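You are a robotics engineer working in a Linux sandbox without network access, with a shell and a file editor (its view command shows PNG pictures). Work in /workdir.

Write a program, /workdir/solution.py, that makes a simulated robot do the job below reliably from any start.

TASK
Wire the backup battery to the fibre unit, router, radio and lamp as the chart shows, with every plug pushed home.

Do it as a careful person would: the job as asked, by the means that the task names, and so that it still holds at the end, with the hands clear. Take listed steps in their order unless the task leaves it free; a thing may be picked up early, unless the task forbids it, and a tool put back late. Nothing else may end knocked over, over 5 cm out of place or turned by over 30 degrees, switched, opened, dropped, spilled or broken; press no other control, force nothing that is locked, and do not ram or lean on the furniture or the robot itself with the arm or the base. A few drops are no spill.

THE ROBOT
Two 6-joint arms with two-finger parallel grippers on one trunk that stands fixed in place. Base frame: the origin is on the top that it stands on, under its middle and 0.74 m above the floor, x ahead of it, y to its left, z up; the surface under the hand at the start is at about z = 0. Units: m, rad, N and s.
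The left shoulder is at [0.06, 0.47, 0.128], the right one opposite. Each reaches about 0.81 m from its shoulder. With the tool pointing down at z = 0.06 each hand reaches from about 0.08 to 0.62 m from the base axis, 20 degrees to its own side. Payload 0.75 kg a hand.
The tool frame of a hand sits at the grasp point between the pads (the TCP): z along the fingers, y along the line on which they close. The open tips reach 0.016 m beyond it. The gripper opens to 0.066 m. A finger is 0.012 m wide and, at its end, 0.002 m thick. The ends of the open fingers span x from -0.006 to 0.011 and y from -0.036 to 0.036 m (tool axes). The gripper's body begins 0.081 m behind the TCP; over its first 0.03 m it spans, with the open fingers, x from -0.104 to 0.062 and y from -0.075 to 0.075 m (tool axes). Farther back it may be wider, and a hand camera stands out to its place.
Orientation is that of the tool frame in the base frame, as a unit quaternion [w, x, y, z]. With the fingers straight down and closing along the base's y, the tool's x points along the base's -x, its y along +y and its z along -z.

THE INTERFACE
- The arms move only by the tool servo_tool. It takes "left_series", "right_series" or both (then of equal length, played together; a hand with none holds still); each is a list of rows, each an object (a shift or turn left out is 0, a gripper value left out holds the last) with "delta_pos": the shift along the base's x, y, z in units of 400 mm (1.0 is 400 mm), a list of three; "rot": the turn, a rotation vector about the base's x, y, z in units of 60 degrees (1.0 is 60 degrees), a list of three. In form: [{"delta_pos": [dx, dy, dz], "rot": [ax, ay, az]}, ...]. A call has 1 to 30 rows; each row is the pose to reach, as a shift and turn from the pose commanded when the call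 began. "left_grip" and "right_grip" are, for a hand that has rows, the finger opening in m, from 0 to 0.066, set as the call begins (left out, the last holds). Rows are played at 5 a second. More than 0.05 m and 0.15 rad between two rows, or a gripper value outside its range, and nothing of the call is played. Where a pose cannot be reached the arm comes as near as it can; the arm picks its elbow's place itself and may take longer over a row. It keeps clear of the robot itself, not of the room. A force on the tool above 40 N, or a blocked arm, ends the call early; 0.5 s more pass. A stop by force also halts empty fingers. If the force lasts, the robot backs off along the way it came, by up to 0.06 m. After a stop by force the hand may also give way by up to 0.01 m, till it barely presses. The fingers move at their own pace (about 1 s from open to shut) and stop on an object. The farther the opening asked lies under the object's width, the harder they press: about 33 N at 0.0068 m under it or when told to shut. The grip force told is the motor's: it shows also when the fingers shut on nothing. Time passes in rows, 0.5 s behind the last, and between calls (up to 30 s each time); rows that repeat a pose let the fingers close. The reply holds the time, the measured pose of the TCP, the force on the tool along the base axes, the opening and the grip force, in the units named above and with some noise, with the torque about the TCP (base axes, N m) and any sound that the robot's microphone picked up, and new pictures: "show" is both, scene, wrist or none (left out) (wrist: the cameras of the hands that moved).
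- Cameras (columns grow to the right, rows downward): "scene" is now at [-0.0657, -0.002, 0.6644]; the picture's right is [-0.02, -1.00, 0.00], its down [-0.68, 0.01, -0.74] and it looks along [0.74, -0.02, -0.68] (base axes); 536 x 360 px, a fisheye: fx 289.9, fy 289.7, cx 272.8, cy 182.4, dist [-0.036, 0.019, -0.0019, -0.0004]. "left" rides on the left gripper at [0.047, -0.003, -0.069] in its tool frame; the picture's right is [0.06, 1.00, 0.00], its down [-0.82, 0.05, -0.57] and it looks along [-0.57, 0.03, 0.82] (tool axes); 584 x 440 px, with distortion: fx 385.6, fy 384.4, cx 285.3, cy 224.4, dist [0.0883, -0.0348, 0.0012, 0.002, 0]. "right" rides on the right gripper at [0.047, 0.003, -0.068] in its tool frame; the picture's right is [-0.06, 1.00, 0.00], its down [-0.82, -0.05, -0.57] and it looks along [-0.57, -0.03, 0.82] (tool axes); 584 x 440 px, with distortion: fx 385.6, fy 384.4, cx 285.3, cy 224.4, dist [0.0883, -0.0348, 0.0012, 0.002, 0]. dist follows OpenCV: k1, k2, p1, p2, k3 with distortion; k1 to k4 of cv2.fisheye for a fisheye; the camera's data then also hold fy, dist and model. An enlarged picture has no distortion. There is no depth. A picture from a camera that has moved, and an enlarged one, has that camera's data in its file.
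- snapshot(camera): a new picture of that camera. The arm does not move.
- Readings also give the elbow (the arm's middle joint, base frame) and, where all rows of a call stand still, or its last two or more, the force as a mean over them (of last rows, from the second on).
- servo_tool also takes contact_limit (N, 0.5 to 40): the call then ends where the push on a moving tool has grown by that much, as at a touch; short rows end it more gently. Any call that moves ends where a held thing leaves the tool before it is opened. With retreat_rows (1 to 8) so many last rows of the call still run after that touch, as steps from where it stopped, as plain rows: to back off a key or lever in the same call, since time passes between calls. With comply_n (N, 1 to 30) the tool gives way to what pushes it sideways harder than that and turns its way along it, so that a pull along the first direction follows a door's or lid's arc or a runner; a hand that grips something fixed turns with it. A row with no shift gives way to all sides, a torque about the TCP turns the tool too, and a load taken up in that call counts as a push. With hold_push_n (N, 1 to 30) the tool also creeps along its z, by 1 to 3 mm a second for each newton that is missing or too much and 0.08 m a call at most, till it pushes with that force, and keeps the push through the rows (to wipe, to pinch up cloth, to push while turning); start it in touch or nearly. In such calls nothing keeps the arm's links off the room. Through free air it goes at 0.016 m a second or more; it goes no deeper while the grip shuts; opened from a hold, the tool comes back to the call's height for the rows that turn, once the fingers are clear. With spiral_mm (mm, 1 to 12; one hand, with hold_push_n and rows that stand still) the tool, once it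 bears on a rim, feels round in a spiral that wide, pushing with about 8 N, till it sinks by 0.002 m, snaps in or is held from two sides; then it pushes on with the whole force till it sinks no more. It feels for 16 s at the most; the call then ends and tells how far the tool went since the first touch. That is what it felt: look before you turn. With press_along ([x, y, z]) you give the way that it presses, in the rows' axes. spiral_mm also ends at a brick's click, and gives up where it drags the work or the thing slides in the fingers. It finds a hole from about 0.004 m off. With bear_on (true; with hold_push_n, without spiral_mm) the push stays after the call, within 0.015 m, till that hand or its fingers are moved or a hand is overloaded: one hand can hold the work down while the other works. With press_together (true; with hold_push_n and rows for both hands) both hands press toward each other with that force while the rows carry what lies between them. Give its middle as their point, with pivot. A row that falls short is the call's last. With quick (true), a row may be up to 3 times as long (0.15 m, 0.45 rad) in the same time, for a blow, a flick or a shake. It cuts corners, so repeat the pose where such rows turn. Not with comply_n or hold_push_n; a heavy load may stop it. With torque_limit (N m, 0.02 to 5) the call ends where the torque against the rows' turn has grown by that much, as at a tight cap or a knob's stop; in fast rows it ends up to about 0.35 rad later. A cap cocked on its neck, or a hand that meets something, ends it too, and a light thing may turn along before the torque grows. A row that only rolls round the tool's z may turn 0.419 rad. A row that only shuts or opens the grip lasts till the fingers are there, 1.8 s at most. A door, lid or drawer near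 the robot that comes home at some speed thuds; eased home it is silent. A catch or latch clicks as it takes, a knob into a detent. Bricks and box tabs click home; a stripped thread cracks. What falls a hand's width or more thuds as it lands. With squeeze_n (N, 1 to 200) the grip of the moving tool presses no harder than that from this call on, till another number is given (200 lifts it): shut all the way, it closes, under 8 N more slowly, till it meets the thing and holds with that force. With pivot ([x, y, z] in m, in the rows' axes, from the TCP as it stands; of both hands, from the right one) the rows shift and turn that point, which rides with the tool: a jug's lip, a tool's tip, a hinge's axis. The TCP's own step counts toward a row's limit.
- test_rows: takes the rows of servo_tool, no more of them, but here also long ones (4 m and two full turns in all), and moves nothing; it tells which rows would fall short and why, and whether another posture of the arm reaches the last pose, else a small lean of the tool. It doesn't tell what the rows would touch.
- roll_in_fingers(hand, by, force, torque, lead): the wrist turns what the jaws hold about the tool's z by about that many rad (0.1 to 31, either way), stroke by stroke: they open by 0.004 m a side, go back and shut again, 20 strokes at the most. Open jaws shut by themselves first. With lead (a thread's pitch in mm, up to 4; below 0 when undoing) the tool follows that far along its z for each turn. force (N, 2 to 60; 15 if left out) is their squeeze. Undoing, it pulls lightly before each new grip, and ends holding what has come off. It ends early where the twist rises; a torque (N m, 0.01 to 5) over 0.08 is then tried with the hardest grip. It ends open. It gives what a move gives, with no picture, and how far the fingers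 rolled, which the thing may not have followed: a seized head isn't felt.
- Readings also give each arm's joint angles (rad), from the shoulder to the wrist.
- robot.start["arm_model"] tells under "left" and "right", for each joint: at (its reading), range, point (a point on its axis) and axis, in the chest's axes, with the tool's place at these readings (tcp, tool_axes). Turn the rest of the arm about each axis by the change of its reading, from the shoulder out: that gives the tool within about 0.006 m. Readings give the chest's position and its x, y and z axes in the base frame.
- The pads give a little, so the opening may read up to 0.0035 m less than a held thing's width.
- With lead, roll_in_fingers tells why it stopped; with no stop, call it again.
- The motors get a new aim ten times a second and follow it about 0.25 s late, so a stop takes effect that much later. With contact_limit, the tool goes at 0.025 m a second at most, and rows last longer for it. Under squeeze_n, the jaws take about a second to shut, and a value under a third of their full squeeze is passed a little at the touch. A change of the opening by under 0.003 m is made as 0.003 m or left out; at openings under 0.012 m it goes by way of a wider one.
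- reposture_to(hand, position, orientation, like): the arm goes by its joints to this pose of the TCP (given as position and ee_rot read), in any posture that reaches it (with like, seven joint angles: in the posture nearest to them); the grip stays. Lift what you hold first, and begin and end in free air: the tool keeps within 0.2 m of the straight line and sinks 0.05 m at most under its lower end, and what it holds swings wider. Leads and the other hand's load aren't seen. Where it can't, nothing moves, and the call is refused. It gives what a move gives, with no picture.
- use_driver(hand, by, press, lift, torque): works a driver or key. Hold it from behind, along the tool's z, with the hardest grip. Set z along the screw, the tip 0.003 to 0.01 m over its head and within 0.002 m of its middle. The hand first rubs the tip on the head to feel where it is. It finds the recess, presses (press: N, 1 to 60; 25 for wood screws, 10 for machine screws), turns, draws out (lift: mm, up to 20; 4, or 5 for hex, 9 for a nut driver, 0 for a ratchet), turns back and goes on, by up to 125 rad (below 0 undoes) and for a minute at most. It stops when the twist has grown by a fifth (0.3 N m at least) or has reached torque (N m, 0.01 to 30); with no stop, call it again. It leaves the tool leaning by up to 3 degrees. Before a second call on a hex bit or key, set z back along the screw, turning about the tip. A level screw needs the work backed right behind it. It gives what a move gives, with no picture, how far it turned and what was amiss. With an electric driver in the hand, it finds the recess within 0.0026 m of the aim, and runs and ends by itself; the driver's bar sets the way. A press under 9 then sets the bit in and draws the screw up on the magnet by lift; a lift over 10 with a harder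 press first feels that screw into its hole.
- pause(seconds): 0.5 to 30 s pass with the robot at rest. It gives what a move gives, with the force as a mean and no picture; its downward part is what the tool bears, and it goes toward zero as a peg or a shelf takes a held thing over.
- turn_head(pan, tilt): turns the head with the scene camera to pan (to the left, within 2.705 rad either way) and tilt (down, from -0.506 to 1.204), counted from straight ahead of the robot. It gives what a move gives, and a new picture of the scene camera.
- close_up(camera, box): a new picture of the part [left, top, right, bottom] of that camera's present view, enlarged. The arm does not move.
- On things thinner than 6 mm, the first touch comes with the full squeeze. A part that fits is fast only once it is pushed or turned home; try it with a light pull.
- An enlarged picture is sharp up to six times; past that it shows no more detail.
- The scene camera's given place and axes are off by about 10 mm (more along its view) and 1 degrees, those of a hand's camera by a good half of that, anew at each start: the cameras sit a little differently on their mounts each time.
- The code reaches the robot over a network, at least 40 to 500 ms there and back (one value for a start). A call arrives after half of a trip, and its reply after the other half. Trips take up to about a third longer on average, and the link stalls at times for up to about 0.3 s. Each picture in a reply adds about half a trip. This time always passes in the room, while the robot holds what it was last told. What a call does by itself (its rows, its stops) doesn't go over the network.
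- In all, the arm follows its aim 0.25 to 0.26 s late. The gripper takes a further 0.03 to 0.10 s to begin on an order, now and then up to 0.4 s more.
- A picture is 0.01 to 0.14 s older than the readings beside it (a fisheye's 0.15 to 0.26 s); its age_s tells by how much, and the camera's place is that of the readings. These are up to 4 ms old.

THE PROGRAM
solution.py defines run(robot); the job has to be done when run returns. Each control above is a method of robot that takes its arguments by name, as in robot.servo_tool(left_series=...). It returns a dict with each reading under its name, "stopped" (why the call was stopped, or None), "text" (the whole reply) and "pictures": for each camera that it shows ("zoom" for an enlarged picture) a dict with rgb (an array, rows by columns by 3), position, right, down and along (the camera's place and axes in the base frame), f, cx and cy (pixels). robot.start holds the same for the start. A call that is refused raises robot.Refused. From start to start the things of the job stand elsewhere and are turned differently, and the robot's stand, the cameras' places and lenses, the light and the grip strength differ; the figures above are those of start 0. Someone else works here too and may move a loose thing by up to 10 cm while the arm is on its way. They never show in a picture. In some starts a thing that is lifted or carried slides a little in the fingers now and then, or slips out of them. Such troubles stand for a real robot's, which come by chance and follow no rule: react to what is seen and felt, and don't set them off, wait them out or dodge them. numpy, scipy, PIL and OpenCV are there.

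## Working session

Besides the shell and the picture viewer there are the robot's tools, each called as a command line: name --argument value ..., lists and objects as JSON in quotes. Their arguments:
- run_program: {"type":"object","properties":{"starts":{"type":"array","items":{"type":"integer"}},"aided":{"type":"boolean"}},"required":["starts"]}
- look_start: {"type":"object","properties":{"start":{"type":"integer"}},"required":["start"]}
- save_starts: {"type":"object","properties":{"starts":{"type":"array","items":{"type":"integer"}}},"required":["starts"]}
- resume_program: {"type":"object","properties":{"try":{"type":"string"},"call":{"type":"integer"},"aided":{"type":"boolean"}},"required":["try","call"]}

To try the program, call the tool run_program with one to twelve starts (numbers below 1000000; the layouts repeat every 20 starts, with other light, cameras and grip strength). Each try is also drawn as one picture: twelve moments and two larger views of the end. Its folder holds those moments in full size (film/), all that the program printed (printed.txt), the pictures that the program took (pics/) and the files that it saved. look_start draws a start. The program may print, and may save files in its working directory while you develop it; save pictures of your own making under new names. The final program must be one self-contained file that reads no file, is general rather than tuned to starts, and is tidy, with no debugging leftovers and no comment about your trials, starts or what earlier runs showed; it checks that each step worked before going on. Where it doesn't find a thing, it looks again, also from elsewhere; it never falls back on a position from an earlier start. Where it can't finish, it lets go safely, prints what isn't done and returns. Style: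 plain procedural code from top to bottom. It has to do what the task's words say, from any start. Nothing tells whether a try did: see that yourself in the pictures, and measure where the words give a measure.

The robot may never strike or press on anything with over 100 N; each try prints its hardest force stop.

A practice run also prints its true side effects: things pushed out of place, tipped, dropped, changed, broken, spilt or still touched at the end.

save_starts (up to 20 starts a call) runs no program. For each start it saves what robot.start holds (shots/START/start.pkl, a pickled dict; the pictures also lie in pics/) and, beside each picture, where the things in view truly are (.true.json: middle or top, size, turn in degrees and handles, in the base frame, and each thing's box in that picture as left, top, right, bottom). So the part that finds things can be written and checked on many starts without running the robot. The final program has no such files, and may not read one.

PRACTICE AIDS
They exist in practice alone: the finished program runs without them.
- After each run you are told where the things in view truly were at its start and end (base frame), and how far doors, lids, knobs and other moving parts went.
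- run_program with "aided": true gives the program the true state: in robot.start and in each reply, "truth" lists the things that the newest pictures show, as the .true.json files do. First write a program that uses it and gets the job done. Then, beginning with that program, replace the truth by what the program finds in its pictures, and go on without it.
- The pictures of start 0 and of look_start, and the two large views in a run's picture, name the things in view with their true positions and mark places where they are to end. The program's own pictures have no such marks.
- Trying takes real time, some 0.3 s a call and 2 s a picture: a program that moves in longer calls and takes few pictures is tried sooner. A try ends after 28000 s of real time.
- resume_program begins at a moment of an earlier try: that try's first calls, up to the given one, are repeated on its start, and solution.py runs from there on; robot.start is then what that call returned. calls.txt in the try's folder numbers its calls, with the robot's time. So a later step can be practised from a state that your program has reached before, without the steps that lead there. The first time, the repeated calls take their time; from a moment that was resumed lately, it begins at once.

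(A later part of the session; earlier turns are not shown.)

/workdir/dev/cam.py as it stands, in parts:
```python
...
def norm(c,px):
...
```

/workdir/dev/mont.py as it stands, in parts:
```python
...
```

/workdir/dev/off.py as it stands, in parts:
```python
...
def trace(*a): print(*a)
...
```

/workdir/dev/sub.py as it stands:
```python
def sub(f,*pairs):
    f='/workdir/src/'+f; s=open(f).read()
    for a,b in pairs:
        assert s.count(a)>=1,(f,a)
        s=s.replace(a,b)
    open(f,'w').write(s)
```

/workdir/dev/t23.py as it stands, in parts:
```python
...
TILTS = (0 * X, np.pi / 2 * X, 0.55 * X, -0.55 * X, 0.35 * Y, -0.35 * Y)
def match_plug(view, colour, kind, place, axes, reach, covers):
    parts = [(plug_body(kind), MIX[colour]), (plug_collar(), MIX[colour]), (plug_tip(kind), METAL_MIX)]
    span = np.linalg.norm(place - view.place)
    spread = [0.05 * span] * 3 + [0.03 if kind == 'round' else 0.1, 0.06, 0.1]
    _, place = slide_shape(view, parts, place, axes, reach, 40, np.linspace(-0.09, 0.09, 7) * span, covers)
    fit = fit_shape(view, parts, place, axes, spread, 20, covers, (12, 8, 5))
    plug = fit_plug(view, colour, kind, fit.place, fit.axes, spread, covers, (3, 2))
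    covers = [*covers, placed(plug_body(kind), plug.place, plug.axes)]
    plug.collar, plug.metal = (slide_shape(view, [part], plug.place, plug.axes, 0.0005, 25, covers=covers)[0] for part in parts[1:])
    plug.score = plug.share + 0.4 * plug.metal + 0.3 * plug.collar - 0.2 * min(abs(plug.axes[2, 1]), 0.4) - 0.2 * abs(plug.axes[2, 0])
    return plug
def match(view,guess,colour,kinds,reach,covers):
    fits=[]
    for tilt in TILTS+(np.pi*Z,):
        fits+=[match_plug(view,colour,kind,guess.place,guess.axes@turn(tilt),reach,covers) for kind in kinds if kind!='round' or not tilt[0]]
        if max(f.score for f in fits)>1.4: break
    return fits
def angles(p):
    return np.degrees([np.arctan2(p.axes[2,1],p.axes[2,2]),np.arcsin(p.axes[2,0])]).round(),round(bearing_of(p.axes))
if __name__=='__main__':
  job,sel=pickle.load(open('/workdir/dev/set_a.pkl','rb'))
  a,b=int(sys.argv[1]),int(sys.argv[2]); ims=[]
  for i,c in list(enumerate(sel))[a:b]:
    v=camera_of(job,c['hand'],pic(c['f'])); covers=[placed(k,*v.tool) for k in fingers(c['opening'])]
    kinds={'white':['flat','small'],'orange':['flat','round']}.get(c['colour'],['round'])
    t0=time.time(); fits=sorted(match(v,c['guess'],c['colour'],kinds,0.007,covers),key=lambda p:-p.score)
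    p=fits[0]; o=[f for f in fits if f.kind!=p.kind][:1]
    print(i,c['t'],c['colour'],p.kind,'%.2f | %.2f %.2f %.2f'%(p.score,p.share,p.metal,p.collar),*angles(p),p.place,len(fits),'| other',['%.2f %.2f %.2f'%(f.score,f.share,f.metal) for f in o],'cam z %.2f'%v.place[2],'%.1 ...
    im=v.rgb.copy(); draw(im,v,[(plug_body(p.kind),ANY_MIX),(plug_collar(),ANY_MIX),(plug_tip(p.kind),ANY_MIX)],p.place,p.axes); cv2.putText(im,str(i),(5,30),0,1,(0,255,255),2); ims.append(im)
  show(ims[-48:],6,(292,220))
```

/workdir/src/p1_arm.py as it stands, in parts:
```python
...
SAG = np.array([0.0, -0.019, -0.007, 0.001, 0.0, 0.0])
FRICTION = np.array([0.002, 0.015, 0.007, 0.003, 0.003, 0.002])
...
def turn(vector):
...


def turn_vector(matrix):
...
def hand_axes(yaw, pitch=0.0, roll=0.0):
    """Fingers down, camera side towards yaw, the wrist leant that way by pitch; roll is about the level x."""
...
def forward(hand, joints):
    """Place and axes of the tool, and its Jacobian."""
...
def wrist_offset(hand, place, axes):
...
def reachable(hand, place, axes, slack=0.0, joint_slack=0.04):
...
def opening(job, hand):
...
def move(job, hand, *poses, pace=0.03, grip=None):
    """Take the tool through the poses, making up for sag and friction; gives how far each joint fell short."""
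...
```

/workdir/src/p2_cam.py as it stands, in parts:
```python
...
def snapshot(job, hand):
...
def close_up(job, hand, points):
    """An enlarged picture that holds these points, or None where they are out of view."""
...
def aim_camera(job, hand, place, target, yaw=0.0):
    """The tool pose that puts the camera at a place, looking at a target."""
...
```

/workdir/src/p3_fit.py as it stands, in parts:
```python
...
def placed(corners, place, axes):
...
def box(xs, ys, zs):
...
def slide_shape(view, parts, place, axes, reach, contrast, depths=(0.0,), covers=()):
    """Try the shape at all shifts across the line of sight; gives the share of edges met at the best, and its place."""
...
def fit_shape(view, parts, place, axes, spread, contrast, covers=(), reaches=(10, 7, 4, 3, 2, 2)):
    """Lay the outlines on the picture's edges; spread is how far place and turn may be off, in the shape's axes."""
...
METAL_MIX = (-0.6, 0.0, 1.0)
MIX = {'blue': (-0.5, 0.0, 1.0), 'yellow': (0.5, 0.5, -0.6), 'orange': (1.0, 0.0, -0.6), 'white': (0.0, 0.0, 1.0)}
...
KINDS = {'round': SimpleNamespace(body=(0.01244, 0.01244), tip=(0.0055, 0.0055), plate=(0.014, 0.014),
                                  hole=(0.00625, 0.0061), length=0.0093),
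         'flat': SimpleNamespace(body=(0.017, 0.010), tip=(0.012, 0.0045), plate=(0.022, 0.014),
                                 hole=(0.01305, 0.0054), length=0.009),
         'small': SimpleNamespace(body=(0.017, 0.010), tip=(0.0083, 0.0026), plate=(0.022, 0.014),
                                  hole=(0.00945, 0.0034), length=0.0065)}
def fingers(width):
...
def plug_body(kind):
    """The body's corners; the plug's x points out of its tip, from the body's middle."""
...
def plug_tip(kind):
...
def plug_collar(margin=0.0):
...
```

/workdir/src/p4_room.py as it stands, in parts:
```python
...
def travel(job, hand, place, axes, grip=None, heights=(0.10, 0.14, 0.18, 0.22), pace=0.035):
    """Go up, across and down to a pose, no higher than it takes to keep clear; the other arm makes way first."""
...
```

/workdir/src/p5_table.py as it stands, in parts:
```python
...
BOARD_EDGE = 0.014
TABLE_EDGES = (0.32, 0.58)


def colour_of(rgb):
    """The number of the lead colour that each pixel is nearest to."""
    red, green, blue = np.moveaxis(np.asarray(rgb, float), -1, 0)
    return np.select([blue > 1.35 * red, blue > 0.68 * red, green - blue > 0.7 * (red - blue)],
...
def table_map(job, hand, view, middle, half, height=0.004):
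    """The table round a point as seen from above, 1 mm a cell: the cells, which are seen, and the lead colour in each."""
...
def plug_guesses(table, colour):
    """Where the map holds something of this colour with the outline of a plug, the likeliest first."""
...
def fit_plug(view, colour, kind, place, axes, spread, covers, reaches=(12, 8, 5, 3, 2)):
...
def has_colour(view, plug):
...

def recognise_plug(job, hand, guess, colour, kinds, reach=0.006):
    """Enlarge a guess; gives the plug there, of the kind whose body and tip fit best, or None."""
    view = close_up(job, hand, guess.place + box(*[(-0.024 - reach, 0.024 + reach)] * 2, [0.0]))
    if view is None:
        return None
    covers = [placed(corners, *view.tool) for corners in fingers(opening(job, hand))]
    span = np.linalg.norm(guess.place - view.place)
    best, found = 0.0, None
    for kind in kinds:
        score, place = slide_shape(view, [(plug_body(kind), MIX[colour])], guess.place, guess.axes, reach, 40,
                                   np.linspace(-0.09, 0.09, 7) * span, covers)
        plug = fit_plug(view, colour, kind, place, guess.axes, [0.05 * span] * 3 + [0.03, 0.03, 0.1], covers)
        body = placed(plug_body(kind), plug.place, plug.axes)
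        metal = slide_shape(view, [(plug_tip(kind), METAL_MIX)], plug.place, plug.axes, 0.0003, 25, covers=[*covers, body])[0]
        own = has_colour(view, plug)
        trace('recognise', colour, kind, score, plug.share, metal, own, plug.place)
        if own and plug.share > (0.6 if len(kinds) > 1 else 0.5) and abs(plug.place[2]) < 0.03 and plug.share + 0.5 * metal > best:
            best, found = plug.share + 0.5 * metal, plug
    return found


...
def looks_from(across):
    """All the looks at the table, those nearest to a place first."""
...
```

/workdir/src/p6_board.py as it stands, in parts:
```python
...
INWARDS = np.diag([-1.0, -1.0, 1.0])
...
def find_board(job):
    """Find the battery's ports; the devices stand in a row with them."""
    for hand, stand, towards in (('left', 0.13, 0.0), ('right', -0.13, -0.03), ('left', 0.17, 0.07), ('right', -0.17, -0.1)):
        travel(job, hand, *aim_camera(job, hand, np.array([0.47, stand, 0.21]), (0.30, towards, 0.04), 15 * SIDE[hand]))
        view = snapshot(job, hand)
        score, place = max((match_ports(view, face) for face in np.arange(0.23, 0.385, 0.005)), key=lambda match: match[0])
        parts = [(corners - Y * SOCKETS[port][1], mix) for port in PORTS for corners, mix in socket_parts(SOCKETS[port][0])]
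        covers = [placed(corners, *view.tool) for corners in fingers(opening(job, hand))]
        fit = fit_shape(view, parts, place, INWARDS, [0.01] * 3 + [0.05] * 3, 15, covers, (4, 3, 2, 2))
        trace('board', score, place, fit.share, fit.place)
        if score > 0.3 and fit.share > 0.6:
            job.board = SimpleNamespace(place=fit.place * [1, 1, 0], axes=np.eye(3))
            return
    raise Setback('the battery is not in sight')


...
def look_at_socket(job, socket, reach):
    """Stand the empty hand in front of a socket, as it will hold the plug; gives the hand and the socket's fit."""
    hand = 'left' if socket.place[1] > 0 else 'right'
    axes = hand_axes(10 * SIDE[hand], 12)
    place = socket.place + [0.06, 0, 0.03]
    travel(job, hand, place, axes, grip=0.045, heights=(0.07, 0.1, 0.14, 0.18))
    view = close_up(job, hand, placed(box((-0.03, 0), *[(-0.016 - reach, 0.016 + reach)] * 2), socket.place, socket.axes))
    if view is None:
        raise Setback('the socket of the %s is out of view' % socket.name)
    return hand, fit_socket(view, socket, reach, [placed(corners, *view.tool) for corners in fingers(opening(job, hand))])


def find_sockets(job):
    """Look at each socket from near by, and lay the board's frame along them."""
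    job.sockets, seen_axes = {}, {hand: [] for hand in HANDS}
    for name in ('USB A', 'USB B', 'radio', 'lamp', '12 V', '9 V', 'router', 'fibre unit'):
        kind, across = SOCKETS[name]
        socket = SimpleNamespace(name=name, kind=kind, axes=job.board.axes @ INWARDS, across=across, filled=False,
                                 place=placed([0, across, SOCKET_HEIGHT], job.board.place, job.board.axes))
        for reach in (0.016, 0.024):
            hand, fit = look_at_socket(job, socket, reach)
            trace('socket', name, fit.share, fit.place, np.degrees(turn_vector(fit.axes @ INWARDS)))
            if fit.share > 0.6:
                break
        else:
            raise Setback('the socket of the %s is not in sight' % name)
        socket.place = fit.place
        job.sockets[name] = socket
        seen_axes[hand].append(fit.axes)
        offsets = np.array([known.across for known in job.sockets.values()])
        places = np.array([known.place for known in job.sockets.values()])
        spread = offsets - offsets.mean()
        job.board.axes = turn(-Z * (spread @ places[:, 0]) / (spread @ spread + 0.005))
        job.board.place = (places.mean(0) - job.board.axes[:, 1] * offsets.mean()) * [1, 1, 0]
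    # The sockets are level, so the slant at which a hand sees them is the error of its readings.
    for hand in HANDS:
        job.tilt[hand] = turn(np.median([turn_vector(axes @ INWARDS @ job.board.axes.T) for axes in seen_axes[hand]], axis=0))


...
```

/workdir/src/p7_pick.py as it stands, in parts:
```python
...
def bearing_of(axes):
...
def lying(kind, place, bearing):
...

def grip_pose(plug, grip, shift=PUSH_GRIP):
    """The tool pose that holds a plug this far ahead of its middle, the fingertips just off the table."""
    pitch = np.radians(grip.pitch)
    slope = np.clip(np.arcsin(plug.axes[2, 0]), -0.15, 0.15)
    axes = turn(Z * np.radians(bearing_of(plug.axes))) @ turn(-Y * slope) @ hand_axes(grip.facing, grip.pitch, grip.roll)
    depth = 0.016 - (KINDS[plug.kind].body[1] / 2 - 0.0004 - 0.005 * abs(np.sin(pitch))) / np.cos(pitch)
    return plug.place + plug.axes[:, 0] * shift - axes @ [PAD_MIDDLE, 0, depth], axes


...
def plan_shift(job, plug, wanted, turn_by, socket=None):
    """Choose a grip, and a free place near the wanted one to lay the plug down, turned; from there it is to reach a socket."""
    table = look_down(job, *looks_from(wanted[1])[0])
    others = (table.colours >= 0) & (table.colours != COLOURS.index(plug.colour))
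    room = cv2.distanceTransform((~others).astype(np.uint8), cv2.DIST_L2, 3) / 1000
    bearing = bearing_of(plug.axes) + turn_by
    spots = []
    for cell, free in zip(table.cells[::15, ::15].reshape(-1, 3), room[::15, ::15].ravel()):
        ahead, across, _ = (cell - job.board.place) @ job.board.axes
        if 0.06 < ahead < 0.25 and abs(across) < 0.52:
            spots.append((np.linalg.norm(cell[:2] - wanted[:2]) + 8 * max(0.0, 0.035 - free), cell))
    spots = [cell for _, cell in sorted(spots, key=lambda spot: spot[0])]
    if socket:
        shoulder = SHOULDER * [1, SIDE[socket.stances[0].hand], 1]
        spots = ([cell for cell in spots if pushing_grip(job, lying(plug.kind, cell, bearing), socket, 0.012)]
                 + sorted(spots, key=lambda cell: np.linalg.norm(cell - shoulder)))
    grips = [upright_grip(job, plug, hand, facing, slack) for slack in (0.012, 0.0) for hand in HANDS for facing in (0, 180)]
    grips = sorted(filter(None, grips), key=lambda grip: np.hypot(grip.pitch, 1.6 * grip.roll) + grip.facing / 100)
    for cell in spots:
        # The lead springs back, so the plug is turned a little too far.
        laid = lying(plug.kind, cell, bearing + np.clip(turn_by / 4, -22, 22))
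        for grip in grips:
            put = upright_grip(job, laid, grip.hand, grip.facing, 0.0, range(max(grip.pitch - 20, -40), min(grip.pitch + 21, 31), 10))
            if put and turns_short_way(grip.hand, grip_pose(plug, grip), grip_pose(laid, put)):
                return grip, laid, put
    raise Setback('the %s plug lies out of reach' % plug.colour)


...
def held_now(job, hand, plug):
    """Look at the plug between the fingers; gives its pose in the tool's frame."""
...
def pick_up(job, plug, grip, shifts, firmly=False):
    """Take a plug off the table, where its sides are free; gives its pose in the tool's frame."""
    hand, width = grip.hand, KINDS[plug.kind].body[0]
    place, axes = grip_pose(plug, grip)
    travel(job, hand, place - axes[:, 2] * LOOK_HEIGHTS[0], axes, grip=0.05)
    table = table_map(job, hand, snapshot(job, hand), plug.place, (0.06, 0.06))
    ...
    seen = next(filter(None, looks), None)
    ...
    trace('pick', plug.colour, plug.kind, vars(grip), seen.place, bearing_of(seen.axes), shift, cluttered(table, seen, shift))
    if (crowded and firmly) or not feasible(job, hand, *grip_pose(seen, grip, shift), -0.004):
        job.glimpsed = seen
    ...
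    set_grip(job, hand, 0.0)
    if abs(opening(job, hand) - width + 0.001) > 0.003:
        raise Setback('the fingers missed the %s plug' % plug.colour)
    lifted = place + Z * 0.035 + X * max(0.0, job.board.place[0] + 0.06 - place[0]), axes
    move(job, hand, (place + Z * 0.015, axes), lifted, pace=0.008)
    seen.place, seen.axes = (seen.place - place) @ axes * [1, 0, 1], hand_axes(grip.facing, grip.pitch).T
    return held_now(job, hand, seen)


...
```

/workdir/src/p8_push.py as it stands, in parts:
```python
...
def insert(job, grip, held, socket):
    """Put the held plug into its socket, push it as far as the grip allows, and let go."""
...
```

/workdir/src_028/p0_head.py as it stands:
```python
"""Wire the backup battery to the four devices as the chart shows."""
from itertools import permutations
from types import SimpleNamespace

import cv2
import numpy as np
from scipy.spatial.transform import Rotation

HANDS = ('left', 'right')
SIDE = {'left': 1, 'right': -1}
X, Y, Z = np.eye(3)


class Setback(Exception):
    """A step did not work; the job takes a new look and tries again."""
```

View /workdir/view/m.png

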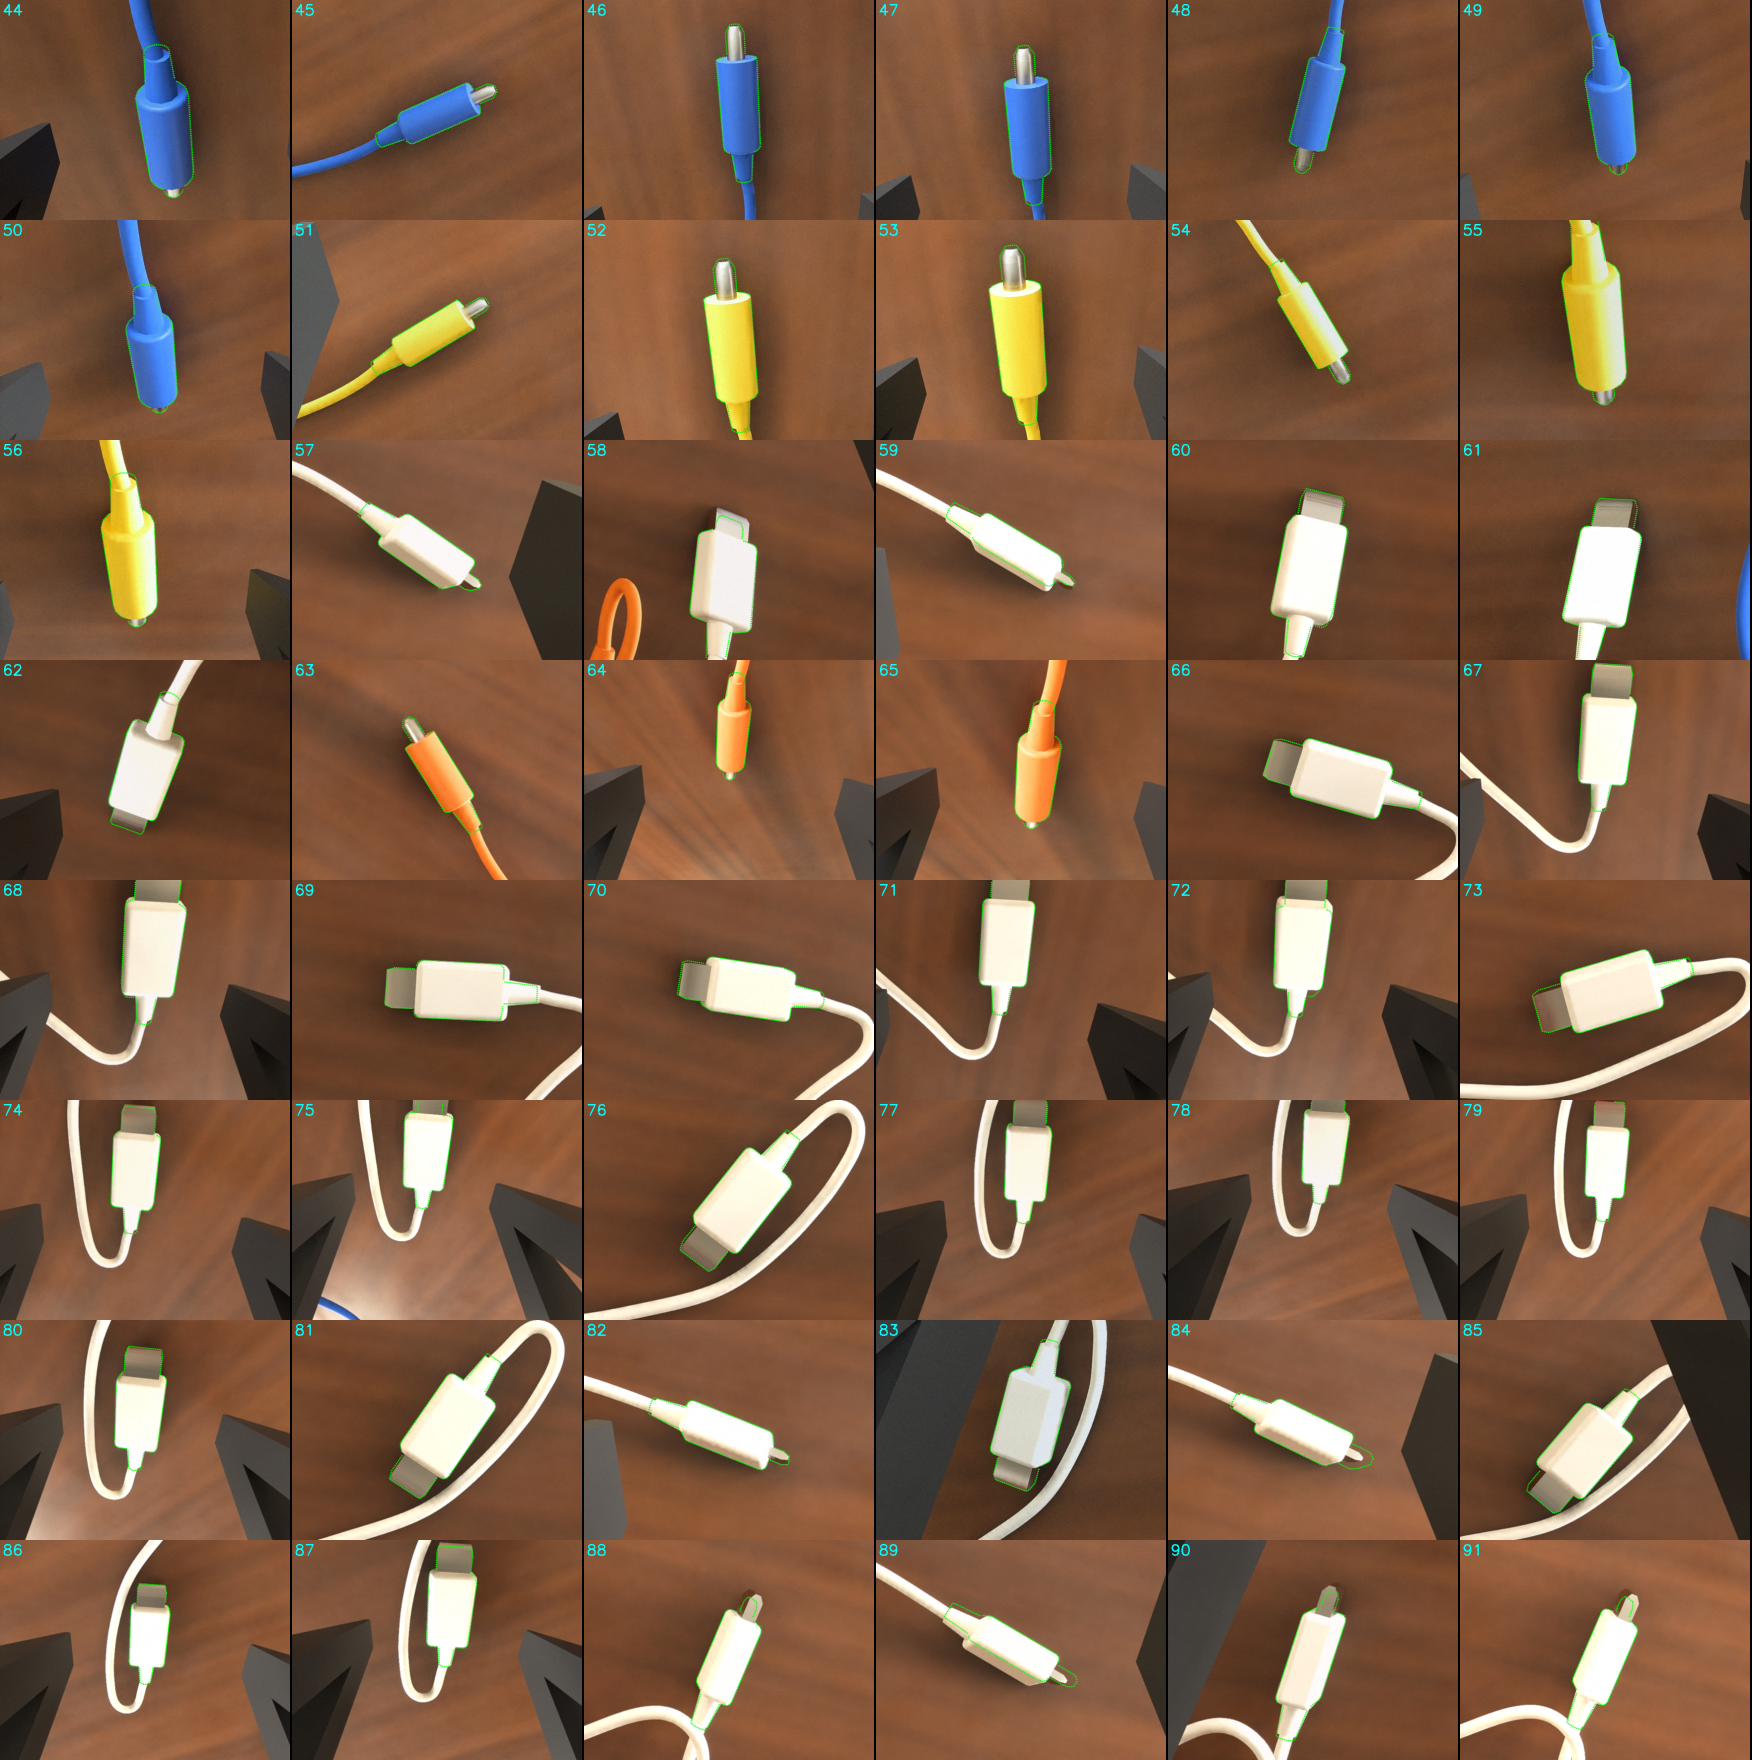

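```bash
cd /workdir && cat > dev/sv.py <<'E'
exec(open('/workdir/dev/off.py').read())
np.set_printoptions(precision=1,suppress=True,linewidth=220)
S=np.loadtxt(glob.glob('/workdir/runs/%s*/servo.txt'%sys.argv[1])[0]); a,b=int(sys.argv[2]),int(sys.argv[3])
for r in S[(S[:,0]>=a)&(S[:,0]<=b)]:
    h='left' if r[1]>0 else 'right'; aim,q,F,way,trim=r[3:9],r[9:15],r[15:18],r[21:27],r[27:33]
    want=aim-SAG-FRICTION*way-trim
    p,ax,_=forward(h,q); pw=forward(h,want)[0]
    print(int(r[0]),h[0],int(r[2]),'p',p*1000,'want',pw*1000,'short',(want-q)*1000,'way',way.astype(int),'trim',trim*1000,'F',F,'reach %.3f'%np.linalg.norm(wrist_offset(h,p,ax)))
E
python3 dev/sv.py 031_start1 428 462
```

```text
429 r 0 p [338.2 -52.2  51.9] want [338.  -51.6  51.1] short [ 2.1  4.5 -5.9 -3.7  4.1 -6.3] way [ 1 -1  1  1 -1  1] trim [ 1.2 -2.5 -0.2  2.  -2.1 -0.8] F [ 6.4  6.  -9.8] reach 0.509
430 r 0 p [338.8 -51.   58.8] want [338.  -51.6  51.1] short [ 1.4 18.  -5.2 -4.1  4.9  0.7] way [ 1 -1  1  1 -1  1] trim [ 1.2 -2.5 -0.2  2.  -2.1 -0.8] F [ 4.8  4.  -3.7] reach 0.509
431 r 0 p [350.9 -57.2  95.7] want [348.4 -59.8  85.8] short [ 1.1 13.1 10.8 -3.9  0.6  6.1] way [-1 -1 -1 -1  1  1] trim [ 1.2 -2.5 -0.2  2.  -2.1 -0.8] F [ 0.3  0.8 -7. ] reach 0.518
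432 r 0 p [364.4 -59.   82.3] want [362.4 -60.6  74.8] short [ 2.9 14.3 -0.9 -8.1  8.1  7.9] way [-1  1  1  1 -1 -1] trim [ 1.2 -2.5 -0.2  2.  -2.1 -0.8] F [-2.7 -3.1  0.5] reach 0.522
435 r 0 p [363.7 -59.2  81.8] want [362.4 -60.6  74.8] short [ 2.5 12.6  0.2 -8.4  3.9  7.9] way [-1  1  1  1 -1 -1] trim [ 1.2 -2.5 -0.2  2.  -2.1 -0.8] F [-6.5 -4.7 -0.9] reach 0.522
436 r 0 p [365.5 -50.4  62.2] want [364.  -53.6  51.9] short [-0.7 14.8  8.1 -5.1 -0.4  1.7] way [ 1  1  1  1 -1 -1] trim [ 1.2 -2.5 -0.2  2.  -2.1 -0.8] F [1.4 1.4 4.2] reach 0.520
437 r 0 p [361.6 -51.5  56.9] want [360.  -53.7  51.9] short [ 1.6  6.   4.6 -7.9  2.8  7.3] way [ 1  1  1  1 -1 -1] trim [ 1.2 -2.5 -0.2  2.  -2.1 -0.8] F [6.1 5.4 1.5] reach 0.517
438 r 0 p [356.9 -52.   51.4] want [357.  -53.7  51.9] short [-0.8 -1.7 -0.3 -6.6  6.4  7.9] way [ 1  1  1  1 -1 -1] trim [ 2.4  1.7  3.  -3.5 -0.1  4.3] F [2.2 1.5 0.9] reach 0.514
439 r 0 p [357.  -52.9  58.1] want [354.  -53.8  51.9] short [ 1.7  7.  10.7  4.6 -3.9  0.5] way [ 1 -1  1 -1 -1  1] trim [ 2.   0.8  2.9 -6.8  3.1  8.2] F [10.7  9.7 -3.6] reach 0.514
440 r 0 p [356.4 -52.8  58.3] want [354.9 -53.5  53.7] short [-1.4  6.1  7.4  8.  -3.  -6.7] way [ 1 -1  1 -1 -1  1] trim [ 2.5  2.9  6.1 -5.4  1.9  8.4] F [ 9.6  9.  -4. ] reach 0.513
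441 r 0 p [356.6 -52.9  62.7] want [356.4 -52.8  58.3] short [-0.2 10.  -1.7  1.8 -0.3  0. ] way [ 1 -1  1 -1 -1  1] trim [ 2.5  2.9  6.1 -5.4  1.9  8.4] F [10.6 11.1 -1.7] reach 0.513
442 r 0 p [357.  -53.4  62.6] want [356.4 -52.8  58.3] short [-0.2 10.4 -1.6  5.8 -0.3  0. ] way [ 1 -1  1 -1 -1  1] trim [ 2.5  2.9  6.1 -5.4  1.9  8.4] F [-2.4 -2.5 -1.3] reach 0.513
443 r 0 p [366.1 -62.1  95.2] want [365.8 -63.1  89.6] short [-1.5  5.7  9.9  2.6 -8.5 -1.5] way [-1 -1 -1 -1  1  1] trim [ 2.5  2.9  6.1 -5.4  1.9  8.4] F [ 0.8  0.6 -6.3] reach 0.521
444 r 0 p [360.  -59.   80.2] want [362.4 -60.6  74.8] short [-6.1 13.3 -3.9  1.3  1.4 -9.1] way [ 1  1  1  1 -1 -1] trim [ 2.5  2.9  6.1 -5.4  1.9  8.4] F [1.1 1.1 4. ] reach 0.522
447 r 0 p [359.9 -59.4  78.6] want [362.4 -60.6  74.8] short [-5.7 10.4 -4.5  1.6  0.9 -9.1] way [ 1  1  1  1 -1 -1] trim [ 2.5  2.9  6.1 -5.4  1.9  8.4] F [-3.7 -4.1  1.1] reach 0.521
448 r 0 p [363.5 -52.6  54.8] want [364.  -52.2  49.9] short [-1.9 13.  -4.4  5.7 -0.4 -5.7] way [ 1  1  1  1 -1 -1] trim [ 2.5  2.9  6.1 -5.4  1.9  8.4] F [1.9 1.1 3.2] reach 0.519
449 r 0 p [359.8 -53.3  50.3] want [360.  -52.3  49.9] short [-0.8  2.8 -1.7  6.4 -1.7 -5.1] way [ 1  1  1  1 -1 -1] trim [ 2.5  2.9  6.1 -5.4  1.9  8.4] F [4.  2.9 2.3] reach 0.516
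450 r 0 p [357.  -51.2  54.7] want [357.  -52.3  49.9] short [-2.6  8.6  2.7  3.5 -1.5 -4.6] way [ 1 -1  1  1 -1 -1] trim [ 1.9  4.9  4.9 -0.9  0.7  4.8] F [11.3 10.7 -2.5] reach 0.515
451 r 0 p [353.7 -51.4  52.8] want [354.  -52.4  49.9] short [-1.7  3.8  3.5  0.2 -3.3 -1. ] way [ 1 -1  1  1 -1 -1] trim [ 0.6  9.2  6.2  0.8 -0.   2.5] F [11.6  9.9 -1.3] reach 0.513
452 r 0 p [353.5 -51.2  53.3] want [353.9 -52.1  50.7] short [-1.   3.6  1.9 -1.9 -2.3  1.3] way [ 1 -1  1  1 -1 -1] trim [ 0.1 10.3  7.3  0.9 -1.   2.2] F [7.  7.1 0.1] reach 0.513
453 r 0 p [352.  -53.6  53.6] want [324.4 -42.4  48.8] short [52.4 10.4  2.   5.  25.5 -4.7] way [ 1 -1  1  1 -1  1] trim [ 0.1 10.3  7.3  0.9 -1.   2.2] F [17.6  9.4  0.8] reach 0.510
454 r 0 p [352.  -53.2  53.3] want [340.4 -47.2  51.2] short [25.5  4.   0.1 -2.7  5.5 -0.2] way [ 1  1 -1  1 -1  1] trim [ 0.1 10.3  7.3  0.9 -1.   2.2] F [-5.6 -9.3  1. ] reach 0.511
455 r 0 p [351.1 -54.   52.7] want [308.4 -38.8  46.7] short [77.8 10.3  9.9 11.9 38.8 -8.5] way [ 1 -1  1  1 -1  1] trim [ 0.1 10.3  7.3  0.9 -1.   2.2] F [26.4 14.6  0.4] reach 0.509
456 r 0 p [351.3 -53.9  53.1] want [339.5 -46.9  51.8] short [26.2  3.7 -1.4  0.6  5.2  0.5] way [ 1  1 -1 -1  1  1] trim [ 0.1 10.3  7.3  0.9 -1.   2.2] F [-1.9 -6.4  0.4] reach 0.510
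457 r 0 p [351.5 -54.5  52.8] want [297.1 -36.4  45.3] short [97.9  8.7 21.2 17.9 41.7 -9.8] way [ 1 -1  1  1 -1  1] trim [ 0.1 10.3  7.3  0.9 -1.   2.2] F [31.4 15.8 -0.4] reach 0.510
458 r 0 p [351.2 -53.9  53.5] want [339.9 -46.9  51.7] short [24.7  4.5 -0.4  3.4  2.9 -1.6] way [ 1  1 -1 -1  1  1] trim [ 0.1 10.3  7.3  0.9 -1.   2.2] F [-6.  -9.6  0.1] reach 0.510
459 r 1 p [351.2 -54.7  53.1] want [286.3 -34.1  43.9] short [116.   10.3  27.1  22.4  48.3 -11.2] way [ 1 -1  1  1 -1  1] trim [ 0.1 10.3  7.3  0.9 -1.   2.2] F [-1.2 -1.2 -0.4] reach 0.510
460 r 0 p [351.3 -53.8  53. ] want [351.  -51.4  53.1] short [ 5.2  4.3 -9.2 -4.4  1.3 -3.8] way [ 1 -1  1  1 -1  1] trim [ 0.1 10.3  7.3  0.9 -1.   2.2] F [-2.1 -2.  -3.3] reach 0.510
461 r 0 p [351.4 -53.8  53.2] want [351.  -51.4  53.1] short [ 5.   4.3 -8.3 -3.2  0.5 -1.8] way [ 1 -1  1  1 -1  1] trim [ 0.1 10.3  7.3  0.9 -1.   2.2] F [-2.2 -2.9 -1.4] reach 0.510
462 r 0 p [361.7 -62.4  81.1] want [360.8 -63.4  80. ] short [-0.7  0.8  2.9  0.7  3.3  0. ] way [-1 -1 -1 -1  1  1] trim [ 0.1 10.3  7.3  0.9 -1.   2.2] F [ 0.9  0.8 -6.8] reach 0.516
```

```bash
cd /workdir && cat > dev/t24.py <<'E'
exec(open('/workdir/dev/off.py').read())
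np.set_printoptions(precision=1,suppress=True,linewidth=220)
for run in sys.argv[1:]:
  d=glob.glob('/workdir/runs/%s*'%run)[0]; S=np.loadtxt(d+'/servo.txt')
  T=[l.split() for l in open(d+'/trace.txt')]
  ends=set(int(w[0])-1 for w in T if w[2]=='sight' and float(w[5][1:])<-1.5)
  for side in (1,-1):
    R=S[(S[:,1]==side)&np.isin(S[:,0],list(ends))]
    if not len(R): continue
    aim,q,way=R[:,3:9],R[:,9:15],R[:,21:27]; need=(aim-q-SAG)*1000
    print(run,side,len(R))
    for j in range(6): print('  j',j,'F',FRICTION[j]*1000,*['way %d n %d med %.1f sd %.1f |'%(w,(way[:,j]==w).sum(),np.median(need[way[:,j]==w,j]),need[way[:,j]==w,j].std()) for w in (1,-1) if (way[:,j]==w).any()])
E
python3 dev/t24.py 031_start1 028 026 027
```

```text
031_start1 1 12
  j 0 F 2.0 way 1 n 6 med 3.0 sd 1.1 | way -1 n 6 med -3.5 sd 1.3 |
  j 1 F 15.0 way -1 n 12 med -9.7 sd 4.2 |
  j 2 F 7.0 way 1 n 12 med 7.3 sd 4.0 |
  j 3 F 3.0 way 1 n 10 med 5.9 sd 2.4 | way -1 n 2 med -4.6 sd 0.7 |
  j 4 F 3.0 way -1 n 12 med -1.6 sd 3.2 |
  j 5 F 2.0 way 1 n 6 med 3.3 sd 2.3 | way -1 n 6 med -4.6 sd 4.7 |
031_start1 -1 24
  j 0 F 2.0 way 1 n 24 med 2.7 sd 1.5 |
  j 1 F 15.0 way -1 n 24 med -4.6 sd 13.1 |
  j 2 F 7.0 way 1 n 24 med 11.4 sd 6.1 |
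  j 3 F 3.0 way 1 n 18 med -0.3 sd 5.1 | way -1 n 6 med -5.2 sd 4.5 |
  j 4 F 3.0 way -1 n 24 med -6.2 sd 4.3 |
  j 5 F 2.0 way 1 n 12 med 3.5 sd 3.8 | way -1 n 12 med -1.6 sd 3.0 |
026 1 24
  j 0 F 2.0 way 1 n 24 med 2.9 sd 1.3 |
  j 1 F 15.0 way -1 n 24 med -18.6 sd 3.7 |
  j 2 F 7.0 way 1 n 24 med 6.9 sd 6.2 |
  j 3 F 3.0 way 1 n 8 med 4.3 sd 1.3 | way -1 n 16 med 1.2 sd 2.0 |
  j 4 F 3.0 way -1 n 24 med -3.2 sd 4.9 |
  j 5 F 2.0 way 1 n 21 med 1.0 sd 3.2 | way -1 n 3 med -1.3 sd 1.1 |Traceback (most recent call last):
  File "/workdir/dev/t24.py", line 6, in <module>
    ends=set(int(w[0])-1 for w in T if w[2]=='sight' and float(w[5][1:])<-1.5)
  File "/workdir/dev/t24.py", line 6, in <genexpr>
    ends=set(int(w[0])-1 for w in T if w[2]=='sight' and float(w[5][1:])<-1.5)
                                       ~^^^
IndexError: list index out of range
```

```bash
cd /workdir && cp -r src src_031 && python3 - <<'E'
import sys,re; sys.path.insert(0,'/workdir/dev')
from sub import sub
s=open('src/p5_table.py').read()
i=s.index('def recognise_plug')
s=s[:i]+'''def match_plug(view, colour, kind, place, axes, reach, covers):
    """Fit a whole plug near a pose; its score counts body, collar and tip, and favours one that lies level."""
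    parts = [(plug_body(kind), MIX[colour]), (plug_collar(), MIX[colour]), (plug_tip(kind), METAL_MIX)]
    span = np.linalg.norm(place - view.place)
    spread = [0.05 * span] * 3 + [0.03 if kind == 'round' else 0.1, 0.06, 0.1]
    _, place = slide_shape(view, parts, place, axes, reach, 40, np.linspace(-0.09, 0.09, 7) * span, covers)
    fit = fit_shape(view, parts, place, axes, spread, 20, covers, (12, 8, 5))
    plug = fit_plug(view, colour, kind, fit.place, fit.axes, spread, covers, (3, 2))
    covers = [*covers, placed(plug_body(kind), plug.place, plug.axes)]
    collar, metal = (slide_shape(view, [part], plug.place, plug.axes, 0.0005, 25, covers=covers)[0] for part in parts[1:])
    plug.score = plug.share + 0.4 * metal + 0.3 * collar - 0.2 * min(abs(plug.axes[2, 1]), 0.4) - 0.2 * abs(plug.axes[2, 0])
    return plug


def recognise_plug(job, hand, guess, colour, kinds, reach=0.006, turns=TILTS):
    """Enlarge a guess; gives the plug there, with how far its kind leads over the others, or None."""
    view = close_up(job, hand, guess.place + box(*[(-0.024 - reach, 0.024 + reach)] * 2, [0.0]))
    if view is None:
        return None
    covers = [placed(corners, *view.tool) for corners in fingers(opening(job, hand))]
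    fits = []
    for vector in turns:
        axes = turn(Z * np.radians(bearing_of(guess.axes))) @ turn(vector)
        fits += [match_plug(view, colour, kind, guess.place, axes, reach, covers)
                 for kind in kinds if kind != 'round' or not vector[0]]
        if max(fit.score for fit in fits) > 1.42:
            break
    plug = max(fits, key=lambda fit: fit.score)
    plug.lead = plug.score - max([fit.score for fit in fits if fit.kind != plug.kind], default=0.0)
    trace('recognise', colour, plug.kind, plug.score, plug.share, 'lead', plug.lead, plug.place, 'bearing', bearing_of(plug.axes), 'tilt', np.degrees(np.arcsin(plug.axes[2, :2])), len(fits))
    return plug if plug.share > 0.5 and plug.score > 0.85 and abs(plug.place[2]) < 0.035 and has_colour(view, plug) else None


def look_down(job, across):
    """Look at the table from above, at this distance to the left; gives the hand that looks and the table's map."""
    hand = 'left' if across > (-0.03 if job.busy == 'left' else 0.03) else 'right'
    ahead, stand = job.board.place[0] + 0.16, SIDE[hand] * max(0.11, abs(across))
    for height in (0.32, 0.30, 0.28):
        pose = aim_camera(job, hand, np.array([ahead, stand, height]), (ahead - 0.005, across, 0), 50 * stand)
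        if reachable(hand, *pose):
            break
    travel(job, hand, *pose, grip=0.066)
    return hand, table_map(job, hand, snapshot(job, hand), (ahead + 0.005, across), (0.16, 0.18))


def find_plug(job, socket, within):
    """Look over the table for a socket's loose plug, from where it is thought to lie outwards."""
    glimpsed, job.glimpsed = job.glimpsed, None
    if glimpsed and (glimpsed.colour, glimpsed.kind) == (socket.colour, socket.kind):
        return glimpsed
    mate = job.sockets[socket.mate]
    looks = [socket.lies + step for steps in SEARCH_STEPS for step in steps if abs(step) < within]
    looks = [across for across in looks if abs(across - job.board.place[1]) < 0.6]
    for count, across in enumerate(looks):
        hand, table = look_down(job, across)
        guesses = [guess for guess in plug_guesses(table, socket.colour) if abs(guess.place[1] - socket.lies) < within]
        trace('look', hand, across, [np.r_[guess.place[:2], guess.score] for guess in guesses])
        for guess in sorted(guesses, key=lambda guess: (guess.score < 1.4, abs(guess.place[1] - socket.lies)))[:3]:
            plug = recognise_plug(job, hand, guess, socket.colour, sorted({socket.kind, mate.kind}), turns=TILTS + (np.pi * Z,))
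            if plug and plug.lead > 0.15:
                if plug.kind == socket.kind:
                    return plug
            elif guess.score > 1.3 and np.abs(guess.place[1] - np.array(looks[:count + 1])).min() > 0.05:
                looks.insert(count + 1, guess.place[1])
            elif plug and (mate.filled or abs(plug.place[1] - socket.lies) < abs(plug.place[1] - mate.lies)):
                # Its tip does not tell which end this is, but the other end is elsewhere.
                plug.kind = socket.kind
                return plug
    raise Lost('no loose %s plug is in sight' % socket.colour)


'''
s=s.replace('''TABLE_EDGES = (0.32, 0.58)
''','''TABLE_EDGES = (0.32, 0.58)
# The ways a plug may lie: level, on its edge, rolled or pitched.
TILTS = (0 * X, np.pi / 2 * X, 0.55 * X, -0.55 * X, 0.35 * Y, -0.35 * Y)
# Where to look for a plug, counted from where it should be: all over the table, then in between.
SEARCH_STEPS = [[first] + [side * step for step in np.arange(0.15 - first, 1.1, 0.15) for side in (1, -1)] for first in (0, 0.075)]
''')
open('src/p5_table.py','w').write(s)
E
python3 - <<'E'
import numpy as np
print([[first] + [side * step for step in np.arange(0.15 - first, 1.1, 0.15) for side in (1, -1)] for first in (0, 0.075)])
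E
```

```text
[[0, np.float64(0.15), np.float64(-0.15), np.float64(0.3), np.float64(-0.3), np.float64(0.44999999999999996), np.float64(-0.44999999999999996), np.float64(0.6), np.float64(-0.6), np.float64(0.75), np.float64(-0.75), np.float64(0.9), np.float64(-0.9), np.float64(1.0499999999999998), np.float64(-1.0499999999999998)], [0.075, np.float64(0.075), np.float64(-0.075), np.float64(0.22499999999999998), np.float64(-0.22499999999999998), np.float64(0.37499999999999994), np.float64(-0.37499999999999994), np.float64(0.5249999999999999), np.float64(-0.5249999999999999), np.float64(0.6749999999999998), np.float64(-0.6749999999999998), np.float64(0.8249999999999997), np.float64(-0.8249999999999997), np.float64(0.9749999999999998), np.float64(-0.9749999999999998)]]
```

```bash
cd /workdir && python3 - <<'E'
import sys,re; sys.path.insert(0,'/workdir/dev')
from sub import sub
sub('p5_table.py',
('''SEARCH_STEPS = [[first] + [side * step for step in np.arange(0.15 - first, 1.1, 0.15) for side in (1, -1)] for first in (0, 0.075)]''',
'''SEARCH_STEPS = [0.075 * step for step in sorted(range(-14, 15), key=lambda step: (step % 2, abs(step)))]'''),
('''    looks = [socket.lies + step for steps in SEARCH_STEPS for step in steps if abs(step) < within]
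    looks = [across for across in looks if abs(across - job.board.place[1]) < 0.6]
''','''    looks = [socket.lies + step for step in SEARCH_STEPS
             if abs(step) < within and abs(socket.lies + step - job.board.place[1]) < 0.58]
'''))
sub('p0_head.py',('''tries again."""
''','''tries again."""


class Lost(Setback):
    """A plug is nowhere to be seen; the job goes on with the others and comes back to it."""
'''))
sub('p6_board.py',
('''(0.30, towards, 0.04), 15 * SIDE[hand]))
''','''(0.30, towards, 0.04), 15 * SIDE[hand]),
               grip=0.066)
'''),
("if score > 0.3 and fit.share > 0.6:","if score > 0.25 and fit.share > 0.7:"),
("hand = 'left' if socket.place[1] > 0 else 'right'","hand = 'left' if socket.place[1] > 0.03 else 'right'"),
("for name in ('USB A', 'USB B', 'radio', 'lamp', '12 V'","for name in ('radio', 'lamp', 'USB B', 'USB A', '12 V'"),
('''        seen_axes[hand].append(fit.axes)
''','''        seen_axes.setdefault(hand, []).append(fit.axes)
'''),
("job.sockets, seen_axes = {}, {hand: [] for hand in HANDS}","job.sockets, seen_axes = {}, {}"),
('''    # The sockets are level, so the slant at which a hand sees them is the error of its readings.
    for hand in HANDS:
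        job.tilt[hand] = turn(np.median([turn_vector(axes @ INWARDS @ job.board.axes.T) for axes in seen_axes[hand]], axis=0))
''','''        # The sockets are level, so the slant at which a hand sees them is the error of its readings.
        for hand, seen in seen_axes.items():
            job.tilt[hand] = turn(np.median([turn_vector(axes @ INWARDS @ job.board.axes.T) for axes in seen], axis=0))
'''))
sub('p7_pick.py',
("table = look_down(job, *looks_from(wanted[1])[0])","_, table = look_down(job, wanted[1])"),
('''def grip_pose(''','''def on_edge(plug):
    return plug.kind != 'round' and abs(plug.axes[2, 1]) > 0.7


def grip_pose('''),
('''    """Take a plug off the table, where its sides are free; gives its pose in the tool's frame."""
''','''    """Take a plug off the table, where its sides are free; gives the pose it should have in the tool's frame."""
'''),
('''    if (crowded and firmly) or not feasible''','''    if (firmly and (crowded or on_edge(seen))) or not feasible'''),
('''    if abs(opening(job, hand) - width + 0.001) > 0.003:
        raise Setback('the fingers missed the %s plug' % plug.colour)
    lifted = place + Z * 0.035 + X * max(0.0, job.board.place[0] + 0.06 - place[0]), axes
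    move(job, hand, (place + Z * 0.015, axes), lifted, pace=0.008)
    seen.place, seen.axes = (seen.place - place) @ axes * [1, 0, 1], hand_axes(grip.facing, grip.pitch).T
    return held_now(job, hand, seen)
''','''    least = KINDS[plug.kind].body[0 if firmly else 1] - 0.004
    if least < opening(job, hand) < width + (0.002 if firmly else 0.004):
        lifted = place + Z * 0.035 + X * max(0.0, job.board.place[0] + 0.06 - place[0]), axes
        move(job, hand, (place + Z * 0.015, axes), lifted, pace=0.008)
        if opening(job, hand) > least:
            slope = turn(-Y * np.arcsin(seen.axes[2, 0]))
            seen.place, seen.axes = (seen.place - place) @ axes * [1, 0, 1], axes.T @ lying(plug.kind, place, bearing_of(seen.axes)).axes @ slope
            return seen
    raise Setback('the fingers missed the %s plug' % plug.colour)
'''))
E
grep -n "def pick_up" -A45 src/p7_pick.py
```

```text
166:def pick_up(job, plug, grip, shifts, firmly=False):
167-    """Take a plug off the table, where its sides are free; gives the pose it should have in the tool's frame."""
168-    hand, width = grip.hand, KINDS[plug.kind].body[0]
169-    place, axes = grip_pose(plug, grip)
170-    travel(job, hand, place - axes[:, 2] * LOOK_HEIGHTS[0], axes, grip=0.05)
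171-    table = table_map(job, hand, snapshot(job, hand), plug.place, (0.06, 0.06))
172-    guesses = [guess for guess in plug_guesses(table, plug.colour) if guess.axes[:, 0] @ plug.axes[:, 0] > 0.8]
173-    looks = (recognise_plug(job, hand, guess, plug.colour, [plug.kind], reach) for guess, reach
174-             in [(guess, 0.006) for guess in guesses[:1]] + [(plug, 0.012)])
175-    seen = next(filter(None, looks), None)
176-    if not seen:
177-        raise Setback('the %s plug is no longer where it was' % plug.colour)
178-    shift = min(np.roll(shifts, job.setbacks), key=lambda shift: cluttered(table, seen, shift) // 6)
179-    crowded = cluttered(table, seen, shift) >= 12
180-    trace('pick', plug.colour, plug.kind, vars(grip), seen.place, bearing_of(seen.axes), shift, cluttered(table, seen, shift))
181-    if (firmly and (crowded or on_edge(seen))) or not feasible(job, hand, *grip_pose(seen, grip, shift), -0.004):
182-        job.glimpsed = seen
183-        raise Setback('the %s plug cannot be taken this way' % plug.colour)
184-    place, axes = grip_pose(seen, grip, shift)
185-    nudge(job, hand, place - axes[:, 2] * LOOK_HEIGHTS[1], axes)
186-    seen = recognise_plug(job, hand, seen, plug.colour, [plug.kind]) or seen
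187-    place, axes = grip_pose(seen, grip, shift)
188-    set_grip(job, hand, width + 0.011)
189-    nudge(job, hand, place - axes[:, 2] * 0.013, axes)
190-    move(job, hand, (place + Z * (0.002 if crowded else 0.0), axes), pace=0.004)
191-    trace(' down', (tool_pose(job, hand)[0] - place) @ axes * 1000, place[2])
192-    job.holding = 'loose'
193-    set_grip(job, hand, 0.0)
194-    least = KINDS[plug.kind].body[0 if firmly else 1] - 0.004
195-    if least < opening(job, hand) < width + (0.002 if firmly else 0.004):
196-        lifted = place + Z * 0.035 + X * max(0.0, job.board.place[0] + 0.06 - place[0]), axes
197-        move(job, hand, (place + Z * 0.015, axes), lifted, pace=0.008)
198-        if opening(job, hand) > least:
199-            slope = turn(-Y * np.arcsin(seen.axes[2, 0]))
200-            seen.place, seen.axes = (seen.place - place) @ axes * [1, 0, 1], axes.T @ lying(plug.kind, place, bearing_of(seen.axes)).axes @ slope
201-            return seen
202-    raise Setback('the fingers missed the %s plug' % plug.colour)
203-
204-
205-def let_go(job, hand, width=0.032):
206-    """Open the fingers and draw them straight back."""
207-    set_grip(job, hand, width)
208-    job.holding = None
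209-    place, axes = tool_pose(job, hand)
210-    move(job, hand, (place - axes[:, 2] * 0.03, axes), pace=0.008)
211-
```

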